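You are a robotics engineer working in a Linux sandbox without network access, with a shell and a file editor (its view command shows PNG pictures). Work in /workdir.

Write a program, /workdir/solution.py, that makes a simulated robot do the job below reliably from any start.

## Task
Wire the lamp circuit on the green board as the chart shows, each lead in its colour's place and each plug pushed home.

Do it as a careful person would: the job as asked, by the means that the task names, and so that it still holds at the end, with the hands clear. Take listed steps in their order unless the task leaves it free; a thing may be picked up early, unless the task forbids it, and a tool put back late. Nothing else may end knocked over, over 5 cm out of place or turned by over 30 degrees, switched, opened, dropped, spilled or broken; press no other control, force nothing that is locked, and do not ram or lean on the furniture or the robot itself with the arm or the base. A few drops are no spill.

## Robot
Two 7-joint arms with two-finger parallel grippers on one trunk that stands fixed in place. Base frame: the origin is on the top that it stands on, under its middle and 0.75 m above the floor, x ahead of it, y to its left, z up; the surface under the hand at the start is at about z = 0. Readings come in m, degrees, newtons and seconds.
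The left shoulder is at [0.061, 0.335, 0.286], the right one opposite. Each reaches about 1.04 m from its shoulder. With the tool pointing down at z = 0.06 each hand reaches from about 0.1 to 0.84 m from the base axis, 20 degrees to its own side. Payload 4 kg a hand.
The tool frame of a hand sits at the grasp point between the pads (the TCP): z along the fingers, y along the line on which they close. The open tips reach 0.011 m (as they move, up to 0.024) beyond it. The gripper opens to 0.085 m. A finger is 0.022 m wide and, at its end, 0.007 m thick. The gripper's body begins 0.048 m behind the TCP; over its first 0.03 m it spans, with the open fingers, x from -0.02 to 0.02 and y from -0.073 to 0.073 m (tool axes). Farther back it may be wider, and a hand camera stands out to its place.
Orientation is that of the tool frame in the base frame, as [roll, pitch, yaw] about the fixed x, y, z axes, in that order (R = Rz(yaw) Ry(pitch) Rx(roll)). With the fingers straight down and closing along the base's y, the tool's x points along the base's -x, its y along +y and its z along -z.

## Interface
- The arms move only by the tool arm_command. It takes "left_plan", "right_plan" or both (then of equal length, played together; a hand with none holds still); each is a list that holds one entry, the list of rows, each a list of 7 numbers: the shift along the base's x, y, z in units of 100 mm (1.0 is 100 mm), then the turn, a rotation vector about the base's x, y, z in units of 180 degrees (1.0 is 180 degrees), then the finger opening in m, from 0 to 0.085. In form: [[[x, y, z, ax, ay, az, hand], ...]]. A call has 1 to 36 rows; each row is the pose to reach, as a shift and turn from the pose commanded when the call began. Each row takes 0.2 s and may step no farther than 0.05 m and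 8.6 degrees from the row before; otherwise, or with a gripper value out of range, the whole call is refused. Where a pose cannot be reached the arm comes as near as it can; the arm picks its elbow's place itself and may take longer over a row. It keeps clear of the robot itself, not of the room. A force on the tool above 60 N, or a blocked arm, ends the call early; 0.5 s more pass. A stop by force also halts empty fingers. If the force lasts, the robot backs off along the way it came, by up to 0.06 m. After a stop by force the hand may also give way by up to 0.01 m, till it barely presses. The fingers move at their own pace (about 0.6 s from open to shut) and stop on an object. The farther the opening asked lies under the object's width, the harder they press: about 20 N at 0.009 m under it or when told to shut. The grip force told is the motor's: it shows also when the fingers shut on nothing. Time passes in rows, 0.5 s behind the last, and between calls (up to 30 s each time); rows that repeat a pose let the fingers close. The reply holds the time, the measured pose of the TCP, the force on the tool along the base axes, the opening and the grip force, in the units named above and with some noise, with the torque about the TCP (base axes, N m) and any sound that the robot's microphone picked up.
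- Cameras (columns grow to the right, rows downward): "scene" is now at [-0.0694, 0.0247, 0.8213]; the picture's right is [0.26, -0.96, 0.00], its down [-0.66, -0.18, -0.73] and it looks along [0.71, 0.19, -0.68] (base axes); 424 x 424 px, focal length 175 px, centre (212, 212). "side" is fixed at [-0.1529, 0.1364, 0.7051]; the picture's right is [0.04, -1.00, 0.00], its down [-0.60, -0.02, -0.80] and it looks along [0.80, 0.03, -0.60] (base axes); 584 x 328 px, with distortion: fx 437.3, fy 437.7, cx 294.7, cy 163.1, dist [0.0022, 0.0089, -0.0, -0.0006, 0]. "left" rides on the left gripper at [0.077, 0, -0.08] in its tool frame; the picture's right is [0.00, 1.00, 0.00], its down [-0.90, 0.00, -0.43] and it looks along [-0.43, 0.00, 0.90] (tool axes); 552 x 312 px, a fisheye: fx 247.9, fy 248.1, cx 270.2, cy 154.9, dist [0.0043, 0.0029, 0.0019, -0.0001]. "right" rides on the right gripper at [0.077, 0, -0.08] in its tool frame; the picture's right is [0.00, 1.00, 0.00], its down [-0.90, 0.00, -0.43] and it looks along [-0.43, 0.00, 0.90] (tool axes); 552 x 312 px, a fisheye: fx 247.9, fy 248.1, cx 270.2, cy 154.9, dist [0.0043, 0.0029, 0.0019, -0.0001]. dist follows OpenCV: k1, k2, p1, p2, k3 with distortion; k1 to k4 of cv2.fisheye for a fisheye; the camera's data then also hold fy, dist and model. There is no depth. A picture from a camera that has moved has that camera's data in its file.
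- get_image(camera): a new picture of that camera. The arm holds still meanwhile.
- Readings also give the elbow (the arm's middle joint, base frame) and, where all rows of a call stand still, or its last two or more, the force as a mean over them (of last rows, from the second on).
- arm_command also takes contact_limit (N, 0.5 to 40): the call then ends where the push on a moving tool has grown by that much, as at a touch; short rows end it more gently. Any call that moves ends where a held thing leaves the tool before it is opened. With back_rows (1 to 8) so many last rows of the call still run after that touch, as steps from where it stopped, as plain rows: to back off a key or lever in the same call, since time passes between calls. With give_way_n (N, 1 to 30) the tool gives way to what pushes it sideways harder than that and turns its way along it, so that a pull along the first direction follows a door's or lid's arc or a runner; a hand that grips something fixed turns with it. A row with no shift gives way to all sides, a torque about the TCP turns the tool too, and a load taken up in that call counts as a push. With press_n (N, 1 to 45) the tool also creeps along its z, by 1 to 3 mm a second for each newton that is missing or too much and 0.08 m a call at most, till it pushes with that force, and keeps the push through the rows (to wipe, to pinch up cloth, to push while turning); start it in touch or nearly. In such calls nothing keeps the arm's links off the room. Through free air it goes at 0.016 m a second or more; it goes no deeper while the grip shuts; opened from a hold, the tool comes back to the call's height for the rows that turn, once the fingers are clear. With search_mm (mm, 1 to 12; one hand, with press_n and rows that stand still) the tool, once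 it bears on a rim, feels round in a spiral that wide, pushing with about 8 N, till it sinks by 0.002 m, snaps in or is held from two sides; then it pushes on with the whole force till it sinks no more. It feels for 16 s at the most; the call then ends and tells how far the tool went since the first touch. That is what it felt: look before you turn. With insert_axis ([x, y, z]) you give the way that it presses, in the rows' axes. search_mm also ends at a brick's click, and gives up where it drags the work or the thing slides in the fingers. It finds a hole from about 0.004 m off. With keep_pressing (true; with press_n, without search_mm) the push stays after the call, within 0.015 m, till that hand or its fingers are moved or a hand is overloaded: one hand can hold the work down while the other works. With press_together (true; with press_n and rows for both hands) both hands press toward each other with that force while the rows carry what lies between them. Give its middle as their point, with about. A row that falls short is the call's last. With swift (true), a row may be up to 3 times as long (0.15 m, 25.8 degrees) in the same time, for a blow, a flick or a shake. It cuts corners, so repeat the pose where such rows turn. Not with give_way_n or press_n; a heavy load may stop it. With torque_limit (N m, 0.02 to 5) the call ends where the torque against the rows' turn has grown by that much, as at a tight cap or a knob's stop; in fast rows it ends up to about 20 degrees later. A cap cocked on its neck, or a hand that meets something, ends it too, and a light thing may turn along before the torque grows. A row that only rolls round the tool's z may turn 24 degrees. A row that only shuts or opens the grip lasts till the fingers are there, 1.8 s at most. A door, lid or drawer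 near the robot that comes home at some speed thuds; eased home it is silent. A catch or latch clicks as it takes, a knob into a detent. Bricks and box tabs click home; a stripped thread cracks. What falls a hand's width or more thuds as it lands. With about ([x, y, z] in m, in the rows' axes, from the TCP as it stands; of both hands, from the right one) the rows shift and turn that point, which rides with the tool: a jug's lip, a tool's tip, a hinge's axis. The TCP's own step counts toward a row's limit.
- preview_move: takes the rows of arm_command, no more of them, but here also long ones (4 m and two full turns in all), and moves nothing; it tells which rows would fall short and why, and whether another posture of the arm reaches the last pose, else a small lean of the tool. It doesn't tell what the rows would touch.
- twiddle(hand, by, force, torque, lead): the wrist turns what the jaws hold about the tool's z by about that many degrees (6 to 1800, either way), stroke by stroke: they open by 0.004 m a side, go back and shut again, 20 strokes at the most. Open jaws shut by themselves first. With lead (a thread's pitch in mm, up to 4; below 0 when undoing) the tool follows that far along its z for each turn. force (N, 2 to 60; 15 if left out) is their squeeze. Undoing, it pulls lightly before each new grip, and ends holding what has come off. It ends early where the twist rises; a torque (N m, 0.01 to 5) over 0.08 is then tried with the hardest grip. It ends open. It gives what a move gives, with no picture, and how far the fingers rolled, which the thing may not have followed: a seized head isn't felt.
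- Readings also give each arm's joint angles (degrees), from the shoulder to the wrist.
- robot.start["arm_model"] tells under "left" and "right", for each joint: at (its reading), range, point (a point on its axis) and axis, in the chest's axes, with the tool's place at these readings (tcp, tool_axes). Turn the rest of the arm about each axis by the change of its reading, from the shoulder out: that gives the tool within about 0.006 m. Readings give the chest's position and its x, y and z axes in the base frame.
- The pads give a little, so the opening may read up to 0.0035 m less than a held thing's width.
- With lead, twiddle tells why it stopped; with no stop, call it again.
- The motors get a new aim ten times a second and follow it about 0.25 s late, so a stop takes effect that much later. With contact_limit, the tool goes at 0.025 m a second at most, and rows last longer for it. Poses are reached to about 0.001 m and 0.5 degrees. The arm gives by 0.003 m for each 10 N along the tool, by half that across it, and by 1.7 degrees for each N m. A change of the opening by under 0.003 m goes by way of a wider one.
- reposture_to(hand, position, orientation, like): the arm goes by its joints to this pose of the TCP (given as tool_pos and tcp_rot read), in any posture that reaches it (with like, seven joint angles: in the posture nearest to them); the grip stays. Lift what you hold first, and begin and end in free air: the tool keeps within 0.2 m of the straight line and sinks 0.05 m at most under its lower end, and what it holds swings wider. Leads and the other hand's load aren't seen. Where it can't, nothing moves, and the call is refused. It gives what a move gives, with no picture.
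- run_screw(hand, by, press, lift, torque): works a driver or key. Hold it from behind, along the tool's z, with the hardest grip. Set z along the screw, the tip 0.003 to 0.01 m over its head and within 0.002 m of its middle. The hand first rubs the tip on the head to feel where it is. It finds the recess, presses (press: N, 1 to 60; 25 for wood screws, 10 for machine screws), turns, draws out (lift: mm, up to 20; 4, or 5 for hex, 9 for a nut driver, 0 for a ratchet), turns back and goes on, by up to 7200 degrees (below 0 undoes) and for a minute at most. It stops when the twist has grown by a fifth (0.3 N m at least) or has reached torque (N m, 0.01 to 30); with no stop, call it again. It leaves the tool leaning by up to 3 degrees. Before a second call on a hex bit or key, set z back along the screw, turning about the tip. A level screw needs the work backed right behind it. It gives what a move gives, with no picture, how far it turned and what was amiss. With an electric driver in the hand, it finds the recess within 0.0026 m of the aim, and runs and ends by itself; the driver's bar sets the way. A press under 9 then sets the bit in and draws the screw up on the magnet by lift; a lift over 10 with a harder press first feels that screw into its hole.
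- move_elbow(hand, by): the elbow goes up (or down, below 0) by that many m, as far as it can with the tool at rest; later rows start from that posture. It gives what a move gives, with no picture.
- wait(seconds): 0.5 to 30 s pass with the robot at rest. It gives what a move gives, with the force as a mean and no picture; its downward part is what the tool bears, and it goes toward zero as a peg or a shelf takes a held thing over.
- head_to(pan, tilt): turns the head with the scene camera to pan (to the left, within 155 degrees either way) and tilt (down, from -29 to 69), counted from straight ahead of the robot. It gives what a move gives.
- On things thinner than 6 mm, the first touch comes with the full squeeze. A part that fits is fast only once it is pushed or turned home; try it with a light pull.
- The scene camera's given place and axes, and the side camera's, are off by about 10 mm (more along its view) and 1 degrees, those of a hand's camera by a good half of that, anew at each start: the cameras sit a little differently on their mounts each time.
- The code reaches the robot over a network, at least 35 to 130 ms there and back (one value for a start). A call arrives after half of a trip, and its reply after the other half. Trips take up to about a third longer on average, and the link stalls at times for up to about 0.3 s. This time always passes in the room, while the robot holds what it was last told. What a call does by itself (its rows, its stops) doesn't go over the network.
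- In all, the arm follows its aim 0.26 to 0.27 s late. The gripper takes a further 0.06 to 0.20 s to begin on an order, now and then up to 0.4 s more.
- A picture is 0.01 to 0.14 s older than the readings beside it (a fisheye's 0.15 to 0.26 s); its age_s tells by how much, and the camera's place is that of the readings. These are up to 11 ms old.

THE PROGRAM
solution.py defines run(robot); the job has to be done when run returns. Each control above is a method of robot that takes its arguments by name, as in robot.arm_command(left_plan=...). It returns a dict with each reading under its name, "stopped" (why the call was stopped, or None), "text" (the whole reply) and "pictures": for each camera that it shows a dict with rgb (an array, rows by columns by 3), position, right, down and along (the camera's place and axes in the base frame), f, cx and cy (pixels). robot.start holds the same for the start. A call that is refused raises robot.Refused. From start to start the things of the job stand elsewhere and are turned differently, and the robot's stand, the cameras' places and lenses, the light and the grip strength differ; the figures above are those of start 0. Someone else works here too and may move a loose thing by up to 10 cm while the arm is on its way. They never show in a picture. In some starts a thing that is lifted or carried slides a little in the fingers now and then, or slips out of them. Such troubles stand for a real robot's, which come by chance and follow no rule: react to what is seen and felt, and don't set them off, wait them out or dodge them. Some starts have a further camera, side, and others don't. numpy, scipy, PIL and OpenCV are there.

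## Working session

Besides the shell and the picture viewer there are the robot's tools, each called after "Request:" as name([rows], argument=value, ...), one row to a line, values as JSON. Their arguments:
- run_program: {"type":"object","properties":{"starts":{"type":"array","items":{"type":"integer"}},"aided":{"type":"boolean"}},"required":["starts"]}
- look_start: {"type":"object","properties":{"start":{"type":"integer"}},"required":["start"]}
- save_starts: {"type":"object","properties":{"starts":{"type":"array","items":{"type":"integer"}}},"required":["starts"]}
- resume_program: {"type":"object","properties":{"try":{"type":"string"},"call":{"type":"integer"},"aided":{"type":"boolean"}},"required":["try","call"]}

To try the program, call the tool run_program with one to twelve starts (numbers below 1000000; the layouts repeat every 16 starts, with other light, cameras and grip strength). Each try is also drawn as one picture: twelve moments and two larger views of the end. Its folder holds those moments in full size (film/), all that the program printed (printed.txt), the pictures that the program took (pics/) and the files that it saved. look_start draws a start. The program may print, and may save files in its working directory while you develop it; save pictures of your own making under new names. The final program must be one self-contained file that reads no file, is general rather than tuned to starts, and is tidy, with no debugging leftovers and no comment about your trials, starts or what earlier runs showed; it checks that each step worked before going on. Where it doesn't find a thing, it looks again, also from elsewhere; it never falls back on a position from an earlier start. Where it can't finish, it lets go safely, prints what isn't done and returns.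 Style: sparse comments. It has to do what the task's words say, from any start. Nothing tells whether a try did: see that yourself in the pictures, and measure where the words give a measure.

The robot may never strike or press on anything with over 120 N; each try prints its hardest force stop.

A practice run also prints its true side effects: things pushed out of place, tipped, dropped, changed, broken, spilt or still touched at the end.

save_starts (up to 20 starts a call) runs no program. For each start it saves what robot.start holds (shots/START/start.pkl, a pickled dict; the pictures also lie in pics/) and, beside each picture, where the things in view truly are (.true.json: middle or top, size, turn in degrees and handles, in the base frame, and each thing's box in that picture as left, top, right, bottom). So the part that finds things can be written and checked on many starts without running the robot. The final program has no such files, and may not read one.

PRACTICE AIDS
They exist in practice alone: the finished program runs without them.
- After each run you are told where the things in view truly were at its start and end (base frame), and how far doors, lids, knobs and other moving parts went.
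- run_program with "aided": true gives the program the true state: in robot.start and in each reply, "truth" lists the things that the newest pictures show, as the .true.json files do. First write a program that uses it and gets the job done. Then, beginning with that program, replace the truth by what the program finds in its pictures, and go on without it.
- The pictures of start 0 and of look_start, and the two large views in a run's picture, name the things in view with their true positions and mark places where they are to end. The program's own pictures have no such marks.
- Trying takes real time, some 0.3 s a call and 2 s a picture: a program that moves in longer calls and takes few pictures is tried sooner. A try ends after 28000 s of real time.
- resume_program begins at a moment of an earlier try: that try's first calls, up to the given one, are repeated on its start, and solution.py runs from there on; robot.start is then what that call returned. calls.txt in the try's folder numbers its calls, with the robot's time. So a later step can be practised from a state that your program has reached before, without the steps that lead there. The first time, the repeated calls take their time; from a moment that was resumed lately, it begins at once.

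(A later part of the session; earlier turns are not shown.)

```bash
cd /workdir && sed -E 's/F \[.*\] w .* q/q/' runs/039_start218/notes.txt | cut -c1-110 | awk '/^elbow/{printf "  gap %s", $2; next} {printf "\n%s", $0}'
```

```text
   #1 pic left 0
variant 1 1 
   #2 139.5 arm_ l  [0.8113, 0.4713, 0.0776] [-7 50  0] q [-42  66 -46  85 -55 -12 102] e 0.4616    gap 0.0737
   #3 144.4 move l  [0.8113, 0.4708, 0.077] [-7 50  0] q [-32  59 -24  85  37  -8  -4] e 0.5039  {'left hand o
   #4 146.2 arm_ l  [0.8109, 0.4708, 0.0439] [-7 50 -1] q [-30  62 -21  85  42 -11 -10] e 0.4874    gap 0.0865
   #5 148.4 move l  [0.811, 0.4709, 0.0441] [-7 50 -1] q [-18  59   1  85  60 -24 -42] e 0.4999  {'left hand o
   #6 151.3 arm_ l  [0.7754, 0.5228, 0.1084] [-5 28  0] q [  -5   55   32   68  125  -46 -121] e 0.5228    gap 0.1017
   #7 161.2 repo l  [0.7748, 0.5214, 0.1072] [-5 28  0] q [-12  53  17  69 -42  40  53] e 0.5361  
   #8 162.8 arm_ l  [0.7747, 0.5228, 0.077] [-5 28  0] q [-13  56  15  70 -43  36  54] e 0.525    gap 0.0993
variant 1 0.3 
   #9 166.6 arm_ l  [0.8104, 0.4708, 0.074] [-7 50  0] q [-41  65 -43  85 -51 -11  96] e 0.4674    gap 0.0761
   #10 171.9 move l  [0.8105, 0.4705, 0.0743] [-7 50  0] q [-28  58 -18  86  52 -10 -24] e 0.5119  {'left hand
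   #11 173.8 arm_ l  [0.8106, 0.4705, 0.0425] [-7 50  0] q [-26  61 -14  85  50 -15 -22] e 0.4924    gap 0.0897
   #12 176.2 arm_ l  [0.7749, 0.5224, 0.1072] [-5 28  0] q [-40  62 -47  66  44  41  -1] e 0.4911    gap 0.08
   #13 178.8 move l  [0.7749, 0.5221, 0.1071] [-5 28  0] q [-27  54 -14  67  -1  34  27] e 0.5321  {'left hand
   #14 181.6 repo l  [0.7753, 0.5216, 0.1067] [-5 28  0] q [-11  53  18  68 -43  40  53] e 0.5367  
   #15 183.2 arm_ l  [0.7742, 0.5218, 0.0762] [-5 28  0] q [-12  56  17  70 -44  37  54] e 0.5234    gap 0.0997
variant 1 0.12 
   #16 188.7 arm_ l  [0.8033, 0.4821, 0.0755] [-7 46  0] q [-33  58 -26  83 -56   1  90] e 0.5091  
   #17 191.1 arm_ l  [0.8101, 0.4709, 0.0749] [-8 50  0] q [-41  65 -43  85 -48 -10  93] e 0.4651    gap 0.0756
   #18 196.0 move l  [0.8104, 0.4704, 0.0751] [-8 50  0] q [-31  59 -22  85  46  -9 -14] e 0.5032  {'left hand
   #19 197.9 arm_ l  [0.81, 0.4704, 0.042] [-6 50  0] q [-29  62 -18  85  43 -13 -13] e 0.4889    gap 0.0873
   #20 199.2 move l  [0.8101, 0.4704, 0.0425] [-6 50  0] q [-25  60 -11  86  51 -17 -25] e 0.4935  {'left hand
   #21 201.7 arm_ l  [0.7743, 0.5222, 0.1077] [-5 28  0] q [-41  62 -49  67  46  41  -2] e 0.488    gap 0.0796
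   #22 204.2 move l  [0.7744, 0.5218, 0.1072] [-5 28  0] q [-28  54 -17  68   2  34  24] e 0.5358  {'left hand
   #23 207.3 repo l  [0.7749, 0.5218, 0.1069] [-5 28  0] q [-11  53  18  68 -42  40  52] e 0.5353  
   #24 209.0 arm_ l  [0.7751, 0.5221, 0.0758] [-5 28  0] q [-12  56  16  70 -44  36  55] e 0.5227    gap 0.0993
variant 4 1 
   #25 210.6 arm_ l  [0.7826, 0.5095, 0.0759] [-5 33  0] q [-15  54   9  75 -48  27  62] e 0.5332    gap 0.0984
   #26 212.2 arm_ l  [0.7926, 0.496, 0.0755] [-6 39  0] q [-21  54  -3  79 -54  17  74] e 0.5336    gap 0.0957
   #27 213.9 arm_ l  [0.8009, 0.4827, 0.0752] [-7 44  0] q [-30  57 -21  82 -57   5  87] e 0.5153    gap 0.0893
   #28 215.3 move l  [0.801, 0.4824, 0.0752] [-7 44  0] q [-27  56 -15  83 -74   8 100] e 0.5222  {'left hand 
   #29 217.2 arm_ l  [0.8102, 0.4702, 0.0755] [-7 50  0] q [-45  70 -53  85 -60 -17 111] e 0.4349    gap 0.0674
   #30 221.9 move l  [0.8101, 0.47, 0.0754] [-7 50  0] q [-33  60 -27  86  25  -7   9] e 0.5011  
   #31 223.7 arm_ l  [0.8105, 0.4705, 0.0427] [-7 50  0] q [-32  63 -26  85  26  -9   9] e 0.4792    gap 0.0838
   #32 225.9 move l  [0.8109, 0.4698, 0.0434] [-7 50  0] q [-25  60 -12  85  52 -15 -26] e 0.4963  {'left hand
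   #33 228.3 arm_ l  [0.7753, 0.5223, 0.1061] [-5 28  0] q [-41  63 -50  67  48  42  -3] e 0.4814    gap 0.0781
   #34 231.4 move l  [0.7756, 0.5224, 0.1065] [-5 29  0] q [-23  53  -6  68 -14  34  35] e 0.5392  
   #35 233.7 repo l  [0.7748, 0.5219, 0.1065] [-5 28  0] q [-11  53  18  69 -43  40  53] e 0.537  
   #36 235.4 arm_ l  [0.775, 0.5219, 0.0762] [-5 28  0] q [-12  56  17  70 -43  37  54] e 0.5237    gap 0.0996
variant 6 1 
   #37 237.1 arm_ l  [0.7817, 0.5137, 0.0768] [-6 32  0] q [-14  55  12  73 -46  31  60] e 0.5271    gap 0.0989
   #38 238.7 arm_ l  [0.7864, 0.5045, 0.0772] [-6 36  0] q [-17  54   5  77 -51  24  67] e 0.5354    gap 0.0978
   #39 240.3 arm_ l  [0.7928, 0.4971, 0.0758] [-6 39  0] q [-20  54  -2  79 -54  18  73] e 0.5312    gap 0.0961
   #40 242.0 arm_ l  [0.7985, 0.488, 0.0748] [-6 43  0] q [-27  56 -15  82 -57   9  84] e 0.523    gap 0.0923
   #41 243.6 arm_ l  [0.8043, 0.4787, 0.0752] [-6 46  0] q [-34  59 -29  84 -56  -1  90] e 0.507    gap 0.0856
   #42 244.5 move l  [0.8045, 0.4785, 0.0754] [-7 46  0] q [-34  59 -29  84 -56  -1  90] e 0.507  {'left hand 
   #43 246.2 arm_ l  [0.8106, 0.4695, 0.075] [-7 50  0] q [-41  65 -44  85 -50 -10  95] e 0.4668    gap 0.0756
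   #44 251.3 move l  [0.8106, 0.4692, 0.0747] [-7 50  0] q [-29  58 -20  86  50 -10 -20] e 0.5101  {'left hand
   #45 253.1 arm_ l  [0.8109, 0.47, 0.0431] [-7 50  0] q [-27  61 -15  85  49 -14 -21] e 0.4926    gap 0.0892
   #46 254.4 move l  [0.811, 0.4697, 0.0432] [-7 50  0] q [-23  60  -8  85  55 -18 -32] e 0.498  {'left hand o
   #47 257.0 arm_ l  [0.7753, 0.5221, 0.1067] [-5 28  0] q [-42  64 -53  67  52  43  -6] e 0.4757    gap 0.0767
   #48 259.6 move l  [0.7754, 0.522, 0.1069] [-5 28  0] q [-29  55 -20  68   8  34  21] e 0.5301  
   #49 262.8 repo l  [0.7752, 0.5217, 0.1068] [-5 28  0] q [-11  54  18  68 -42  40  52] e 0.5345  
   #50 264.5 arm_ l  [0.7753, 0.5224, 0.0767] [-5 28  0] q [-12  56  16  69 -43  37  54] e 0.5195    gap 0.0992
variant 6 0.3 
   #51 266.3 arm_ l  [0.7817, 0.5142, 0.0763] [-5 32  0] q [-14  55  12  73 -47  30  60] e 0.5277    gap 0.0992
   #52 268.1 arm_ l  [0.7865, 0.5049, 0.076] [-6 35  1] q [-16  54   6  76 -50  24  66] e 0.531    gap 0.098
   #53 269.9 arm_ l  [0.7924, 0.4961, 0.0753] [-6 39  0] q [-21  54  -3  79 -54  17  74] e 0.5303    gap 0.0956
   #54 271.8 arm_ l  [0.798, 0.4873, 0.0753] [-6 43  0] q [-26  56 -14  81 -57  10  82] e 0.5246    gap 0.0925
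   #55 273.6 arm_ l  [0.8049, 0.4782, 0.0759] [-7 46  0] q [-34  59 -28  83 -56   0  89] e 0.5025    gap 0.0856
   #56 274.6 move l  [0.8048, 0.4781, 0.0756] [-7 46  0] q [-34  59 -28  83 -56   0  89] e 0.5048  {'left hand
   #57 276.4 arm_ l  [0.8105, 0.4698, 0.0752] [-7 50  0] q [-42  66 -45  85 -49 -11  95] e 0.4622    gap 0.0743
   #58 281.3 move l  [0.8104, 0.4697, 0.0751] [-7 50  0] q [-31  59 -22  86  43  -9 -12] e 0.5066  {'left hand
   #59 283.1 arm_ l  [0.8104, 0.47, 0.0425] [-7 50  0] q [-29  61 -18  85  44 -12 -14] e 0.4875    gap 0.0874
   #60 284.4 move l  [0.8103, 0.4695, 0.0426] [-7 50  0] q [-26  60 -13  85  51 -15 -24] e 0.4928  {'left hand
   #61 286.9 arm_ l  [0.7741, 0.5225, 0.1066] [-5 28  0] q [-41  62 -48  67  46  41  -2] e 0.4866    gap 0.0791
   #62 289.3 move l  [0.7741, 0.5224, 0.1066] [-5 28  0] q [-28  54 -17  68   3  34  24] e 0.5321  {'left hand
   #63 292.5 repo l  [0.775, 0.5215, 0.1069] [-5 28  0] q [-11  54  18  68 -42  41  52] e 0.5346  
   #64 294.1 arm_ l  [0.7747, 0.5231, 0.0765] [-5 28  0] q [-12  56  16  70 -44  36  55] e 0.5201    gap 0.0993
```

```bash
cd /workdir && grep -e '#29 ' -e '#2 ' -e '#57 ' runs/039_start218/notes.txt | cut -c1-400; grep -i -e lean runs/016_start40/notes.txt | cut -c1-330 | head -5; cat l2.py | head -40; grep -h '^grasp' runs/0{16,22,31,36,38}_*/notes.txt | sed -E 's/.*, ([0-9.-]+)\), 0\.0[0-9]+\).*/\1/' | awk '{printf "%d\n", $1}' | sort -n | uniq -c; grep -B8 -A2 '#62 ' runs/036_start186/notes.txt | sed -E 's/F \[.*\] w .* q/q/' | cut -c1-130
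```

```text
   #2 139.5 arm_ l  [0.8113, 0.4713, 0.0776] [-7 50  0] F [0.37, -0.42, -0.12] w 0.0302 0.0 q [-42  66 -46  85 -55 -12 102] e 0.4616  
   #29 217.2 arm_ l  [0.8102, 0.4702, 0.0755] [-7 50  0] F [-0.12, 0.23, 0.27] w 0.0302 0.1 q [-45  70 -53  85 -60 -17 111] e 0.4349  
   #57 276.4 arm_ l  [0.8105, 0.4698, 0.0752] [-7 50  0] F [0.38, -0.09, 0.13] w 0.0302 0.1 q [-42  66 -45  85 -49 -11  95] e 0.4622  
   #49 124.3 arm_ l  [0.7706, 0.4288, 0.0245] [-43  50   0] F [-0.12, 0.23, -0.15] w 0.0296 0.1 q [-48  77 -50  70  -2  28  82]  {'the left upper arm leant on something, u': ''}
   #50 126.1 arm_ l  [0.7706, 0.4287, 0.0248] [-44  50   0] F [0.2, 0.23, 0.18] w 0.0125 26.1 q [-48  78 -50  70  -2  29  83]  {'the left upper arm leant on something, u': ''}
   #51 127.9 arm_ l  [0.7629, 0.4364, 0.0534] [-44  50   0] F [-0.09, -0.25, -0.07] w 0.0125 26.1 q [-49  74 -50  71  -2  31  81]  {'the left upper arm leant on something, u': ''}
from links import *
def face_of(d):
    L=pickle.load(open(d+'/log.pkl','rb')); ch=S.Frame(*L[-1][3]['chart'])
    x,y=np.meshgrid(np.linspace(-.21,.21,60),np.linspace(-.165,.138,20)); return ch.out(np.stack([x,y,0*x],-1)).reshape(-1,3),ch
def qs(d):
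    for l in open(d+'/notes.txt'):
        m=re.match(r'\s+#(\d+) [\d.]+ \w+ l .* q \[(.*?)\]',l)
        if m: yield m.group(1),[float(v) for v in m.group(2).split()],'leant' in l
def gap(q,face):
    P=fk(q); pts=np.linspace(P[1],P[3],43); D=np.linalg.norm(pts[:,None]-face,axis=2); i,j=np.unravel_index(D.argmin(),D.shape)
    return round(float(D.min()),3),int(i),face[j]
if __name__=='__main__':
    face,ch=face_of('runs/016_start40'); print(ch.out([[-.21,.138,0],[.21,.138,0],[-.21,-.165,0]]))
    for n,q,le in qs('runs/016_start40'):
        g=gap(q,face)
        if g[0]<0.1: print(n,q,g,le)
    for n,q,le in qs('runs/030_start40'): print(n,q,gap(q,face))
    for d in sorted(glob.glob('runs/016*')+glob.glob('runs/022*')):
        try: face,ch=face_of(d)
        except: continue
        b=min(((gap(q,face),n) for n,q,_ in qs(d)),key=lambda t:t[0][0])
        print(d,int(d.split('start')[1])%16,b,'corner',ch.out([-.21,.138,0]),np.linalg.norm(ch.out([-.21,.138,0])-[.061,.335,.286]).round(3))
      1 19
      2 27
      1 28
      2 30
     60 45
      1 46
    302 50
elbow 0.1051 0.1031 
   #59 pic left 18
  seen yellow 1.0 [ 0.25  -0.204 -0.026] -57 
   #60 146.9 arm_ l  [0.7713, 0.4968, 0.0997] [-10  28   0] q [ -3  55  32  71 -59  46  66] e 0.5249  
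elbow 0.1022 0.097 
   #61 pic left 19
measured 1.0 1.0 [0.8294 0.466  0.0059] 0.5929 
grasp (0.0, array([0.8104, 0.4684, 0.0249]), (-7.262106138877499, 50.0), 0.03) False 
   #62 149.8 arm_ l  [0.8101, 0.4691, 0.0748] [-7 50  0] q [ -15   56    6   86 -114   24  129] e 0.5196  
elbow 0.0972 0.096 
   #63 151.6 arm_ l  [0.8105, 0.4693, 0.0422] [-7 50  0] q [ -14   60    8   86 -120   27  134] e 0.4964  
```

```bash
cd /workdir && ls && wc -l src/*.py && cat final.py && cat mk.sh
```

```text
aims.py
base.py
bias.py
bundle.py
cam.py
cv.py
e1.py
e2.py
e3.py
ed.py
exp1.py
exp2.py
final.py
hold.py
holes.py
l2.py
links.py
m_left.png
m_right.png
m_scene.png
mk.sh
mk12.py
mkres.py
mont.py
nn.sh
ov.py
pics
pics.py
pinwire.py
piv.py
post.py
runs
shots
show.py
solution.py
solution_dev_022.py
src
src_v1
src_v2
src_v3
src_v4
start0
sum.py
sv.py
t1.py
t2.py
t3.py
t4.py
tb.py
tr.py
tz.py
v.png
v2.png
wd.py
zoom.py
   76 src/a_head.py
  223 src/b_vision.py
  154 src/c_plug.py
  174 src/d_hand.py
   42 src/dev.py
  740 src/e_job.py
   49 src/exp1.py
   25 src/exp10.py
    3 src/exp11.py
   22 src/exp2.py
   22 src/exp3.py
   36 src/exp4.py
   18 src/exp5.py
   13 src/exp6.py
   20 src/exp7.py
   17 src/exp8.py
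   44 src/exp9.py
   39 src/expr.py
 1717 total
import re
s=''.join(open('src/'+f).read() for f in ('a_head.py','b_vision.py','c_plug.py','d_hand.py','e_job.py'))
s=re.sub(r'(?m)^ *note\(.*\n','',s).rstrip()+'\n'
open('solution.py','w').write(s); compile(s,'solution.py','exec')
cd /workdir; cat src/a_head.py src/b_vision.py src/c_plug.py src/d_hand.py src/e_job.py src/dev.py $1 > solution.py; python3 -c "import solution"
```

```bash
cd /workdir && cat src/a_head.py src/d_hand.py
```

```text
"""Wire the lamp circuit as its chart shows, with the left hand and its camera."""
from itertools import product

import cv2
import numpy as np
from scipy.ndimage import map_coordinates
from scipy.optimize import least_squares
from scipy.spatial.transform import Rotation as Rot

UP = np.array([0.0, 0.0, 1.0])
COLOURS = ("red", "yellow", "blue")

# The board, in its own frame: x from the cells to the lamp, y to the back (m).
BOARD_HALF = np.array([0.17, 0.09])
BOARD_TOP = 0.032
PANELS = ((-0.1627, -0.0681), (-0.0597, 0.0468), (0.0554, 0.1627))
PANEL_HALF = 0.0827
SOCKETS = {"+": (-0.135, -0.012), "-": (-0.135, -0.064), "A": (-0.035, -0.060),
           "B": (0.025, -0.060), "C": (0.078, -0.050), "D": (0.135, -0.050)}
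RED_RINGS = "+AC"
RING_R = 0.0095
# Cell holder, switch and lamp: x, y, half length, half width, height over the board.
PARTS = ((-0.116, 0.031, 0.033, 0.019, 0.016), (-0.005, 0.029, 0.019, 0.010, 0.015),
         (0.110, 0.026, 0.018, 0.018, 0.036))

# The chart is a tent card with a drawing of the board on its front.
CHART_HALF, CHART_DEPTH, CHART_RIDGE = 0.21, 0.193, 0.14
CHART_LEAN = 30.0
DRAWING_HEIGHT, DRAWING_SCALE = 0.147, 1.08

# A plug is placed by the middle of its body's front face; lengths run back from there.
PIN, BODY, NECK, SLEEVE = 0.014, 0.0274, 0.0307, 0.0395
PLUG_R, NECK_R, SLEEVE_R = 0.0064, 0.0037, 0.0027

CAMERA_AT = np.array([0.077, 0.0, -0.0802])


def unit(v):
    v = np.asarray(v, float)
    return v / np.linalg.norm(v, axis=-1, keepdims=True)


def heading(deg):
    return np.array([np.cos(np.radians(deg)), np.sin(np.radians(deg)), 0.0])


def azimuth(v):
    return float(np.degrees(np.arctan2(v[1], v[0])))


def wrap(deg):
    return (deg + 180.0) % 360.0 - 180.0


class Frame:
    def __init__(self, origin, axes):
        self.o, self.R = np.asarray(origin, float), np.asarray(axes, float)

    @classmethod
    def level(cls, x, y, z, yaw):
        return cls([x, y, z], Rot.from_euler("z", yaw, degrees=True).as_matrix())

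    @property
    def yaw(self):
        return azimuth(self.R[:, 0])

    def out(self, local):
        return np.asarray(local, float) @ self.R.T + self.o

    def into(self, world):
        return (np.asarray(world, float) - self.o) @ self.R

    def nudged(self, d):
        return Frame(self.out(d[:3]), self.R @ Rot.from_rotvec(d[3:6]).as_matrix())


# ---------------------------------------------------------------- the arm

FLIP = np.diag([1.0, -1.0, -1.0])
UPPER_ARM, FOREARM, WRIST_TO_TCP = 0.4208, 0.3143, 0.3095
FINGER_CORNER = np.array([-0.011, 0.0, 0.0244])


class Trouble(Exception):
    """A step did not work."""


def attitude(turn, tilt, roll=0.0):
    """Tool axes with the camera towards azimuth turn, and the fingers tilted that way from straight down."""
    return Rot.from_euler("ZYX", [turn, -tilt, roll], degrees=True).as_matrix() @ FLIP


def angles_of(axes):
    return Rot.from_matrix(axes @ FLIP).as_euler("ZYX", degrees=True) * [1, -1, 1]


def working_turn(turn):
    """The same azimuth within the range that the left wrist turns through."""
    return wrap(turn + 20.0) - 20.0


def gripper_points(opening):
    """Points on the outside of the fingers, the linkage and the housings, in the tool frame."""
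    half = opening / 2
    sections = [(0.011, half + 0.0075, 0.0244), (0.011, half + 0.0135, 0.016), (0.011, half + 0.0135, 0.004),
                (0.013, half + 0.0135, -0.008), (0.014, half + 0.0145, -0.02), (0.014, half + 0.026, -0.032),
                (0.02, half + 0.039, -0.048), (0.02, 0.068, -0.072), (0.038, 0.038, -0.105), (0.047, 0.047, -0.16)]
    points = [(i * x, j * y, z) for x, y, z in sections for i in (-1, 0, 1) for j in (-1, 1)]
    points += [(i * 0.011, j * half, z) for i in (-1, 0, 1) for j in (-1, 1) for z in (0.0244, 0.012)]
    points += [(x, y, z) for x in (-0.056, 0.065, 0.099) for y in (-0.02, 0, 0.02) for z in (-0.084, -0.123)]
    return np.array(points)


class Hand:
    def __init__(self, robot, side):
        self.robot, self.side, self.reply = robot, side, robot.start
        self.opening = float(np.clip(self.read("grip_width"), 0, 0.085))
        self.shoulder = np.array(robot.start["chest position"]) + robot.start["arm_model"][side]["point"][1]
        self.turn = 180.0
        self.offset = np.zeros(3)
        self.mount = np.zeros(6)
        self.aim = self.read("tool_pos")
        self.heard = ""
        self.ridge = None

    def read(self, name):
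        return np.array(self.reply[f"{self.side}_{name}"], float)

    @property
    def tool(self):
        axes = Rot.from_euler("xyz", self.read("tcp_rot"), degrees=True).as_matrix()
        return Frame(self.read("tool_pos") + self.offset, axes)

    @property
    def angles(self):
        turn, tilt, roll = angles_of(self.tool.R)
        return np.array([self.turn + wrap(turn - self.turn), tilt, roll])

    @property
    def force(self):
        return self.read("mean force" if f"{self.side}_mean force" in self.reply else "wrist_force")

    def highest_elbow(self, wrist):
        span = wrist - self.shoulder
        length = np.linalg.norm(span)
        along = min(UPPER_ARM, (length ** 2 + UPPER_ARM ** 2 - FOREARM ** 2) / (2 * length))
        upward = unit(UP - span * span[2] / length ** 2)
        return self.shoulder + along * unit(span) + np.sqrt(UPPER_ARM ** 2 - along ** 2) * upward

    def reaches(self, place, angles):
        """Whether the arm takes this pose with its elbow up and its wrist clear of its limits."""
        fingers = attitude(*angles)[:, 2]
        wrist = place - WRIST_TO_TCP * fingers
        if not 0.3 < np.linalg.norm(wrist - self.shoulder) < 0.72:
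            return False
        bend = np.degrees(np.arccos(unit(wrist - self.highest_elbow(wrist)) @ fingers))
        return bend < 111 and abs(angles[0] - azimuth(wrist - self.shoulder)) < 160

    def mind_elbow(self):
        """Raise the elbow where the upper arm would otherwise sink onto the chart's ridge."""
        now, best = (np.linalg.norm(np.linspace(self.shoulder, elbow, 22)[:, None] - self.ridge, axis=2).min()
                     for elbow in (self.read("elbow"), self.highest_elbow(self.tool.out([0, 0, -WRIST_TO_TCP]))))
        note("elbow", now, best)
        if now < min(0.12, best - 0.006):
            self.took(self.robot.move_elbow(hand=self.side, by=0.07))

    def look(self):
        view = View(self.robot.get_image(camera=self.side)["pictures"][self.side], self.mount)
        # The camera's given place tells the hand's place more truly than the TCP reading does.
        self.offset = self.offset + view.given.o - self.tool.out(CAMERA_AT)
        return view

    def took(self, reply):
        self.reply = reply
        self.heard += str(reply.get("heard", ""))
        self.turn += wrap(angles_of(self.tool.R)[0] - self.turn)

    def play(self, poses, **options):
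        """Run poses as rows; tells whether they ran to their end."""
        axes = self.tool.R
        for i in range(0, len(poses), 24):
            part = poses[i:i + 24]
            rows = [[*map(float, (pose.o - self.offset - self.aim) * 10),
                     *map(float, Rot.from_matrix(pose.R @ axes.T).as_rotvec() / np.pi), self.opening] for pose in part]
            self.took(self.robot.arm_command(**{f"{self.side}_plan": [rows]}, **options))
            self.aim, axes = part[-1].o - self.offset, part[-1].R
            off = self.read("tool_pos") - self.aim
            if self.reply["stopped"] or any("out of reach" in key for key in self.reply) or np.linalg.norm(off) > 0.02:
                self.aim = self.read("tool_pos")
                return False
        if np.linalg.norm(self.force) < 2:
            self.aim = self.aim + 0.3 * off
        return True

    def go(self, *stops, opening=None, pace=1.0, **options):
        """Move through stops, each a place and (turn, tilt); tells whether the last one was reached."""
        if opening is not None:
            self.opening = float(opening)
        stops = [(self.aim + self.offset, self.angles), *stops]
        path = np.array([np.r_[place, angles, 0.0][:6] for place, angles in stops])
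        steps = np.diff(path, axis=0)
        effort = np.maximum(np.linalg.norm(steps[:, :3], axis=1) / 0.04, np.linalg.norm(steps[:, 3:], axis=1) / 6.5)
        marks = np.r_[0, np.cumsum(effort / pace + 1e-9)]
        count = int(np.ceil(marks[-1])) + 2
        speed = np.minimum(np.minimum(np.arange(1, count + 1), np.arange(count, 0, -1)), 3.0)
        times = np.r_[np.cumsum(speed) / speed.sum(), 1, 1] * marks[-1]
        track = np.column_stack([np.interp(times, marks, column) for column in path.T])
        poses = [Frame(row[:3], attitude(*row[3:])) for row in track]
        self.play(poses, **options)
        askew = np.degrees(Rot.from_matrix(self.tool.R @ poses[-1].R.T).magnitude())
        there = np.linalg.norm(self.tool.o - poses[-1].o) < 0.005 and askew < 2.5
        if there and self.ridge is not None:
            self.mind_elbow()
        return there

    def must_go(self, *stops, **options):
        if not self.go(*stops, **options):
            raise Trouble(self.reply["stopped"] or "the hand fell short of its pose")

    def slide_to(self, place, step=0.01, **options):
        start, axes = self.aim + self.offset, self.tool.R
        count = max(2, int(np.ceil(np.linalg.norm(place - start) / step)))
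        parts = np.r_[np.arange(1, count + 1) / count, 1, 1]
        return self.play([Frame(start + part * (place - start), axes) for part in parts], **options)

    def grip(self, opening):
        self.opening = float(opening)
        self.play([Frame(self.aim + self.offset, self.tool.R)] * 4)
        return float(self.read("grip_width"))

    def shut_on(self, width):
        """Meet a thing of about this width softly, then squeeze; gives the width between the fingers."""
        self.grip(width - 0.0013)
        return self.grip(0.0)

    def straighten(self):
        """In free air with the fingers down: bring the elbow back up and the wrist back to its usual side."""
        joints = self.read("joint angles")
        if abs(joints[2]) < 35 and abs(joints[4]) < 45 and joints[5] > 0:
            return
        swing = azimuth(self.tool.o - self.shoulder)
        like = [-swing, 35.0, 0.0, 70.0, 0.0, 75.0, float(np.clip(swing - self.angles[0], -170, 170))]
        try:
            self.took(self.robot.reposture_to(hand=self.side, position=self.read("tool_pos").tolist(),
                                              orientation=self.read("tcp_rot").tolist(), like=like))
        except self.robot.Refused:
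            return
        self.aim = self.read("tool_pos")
```

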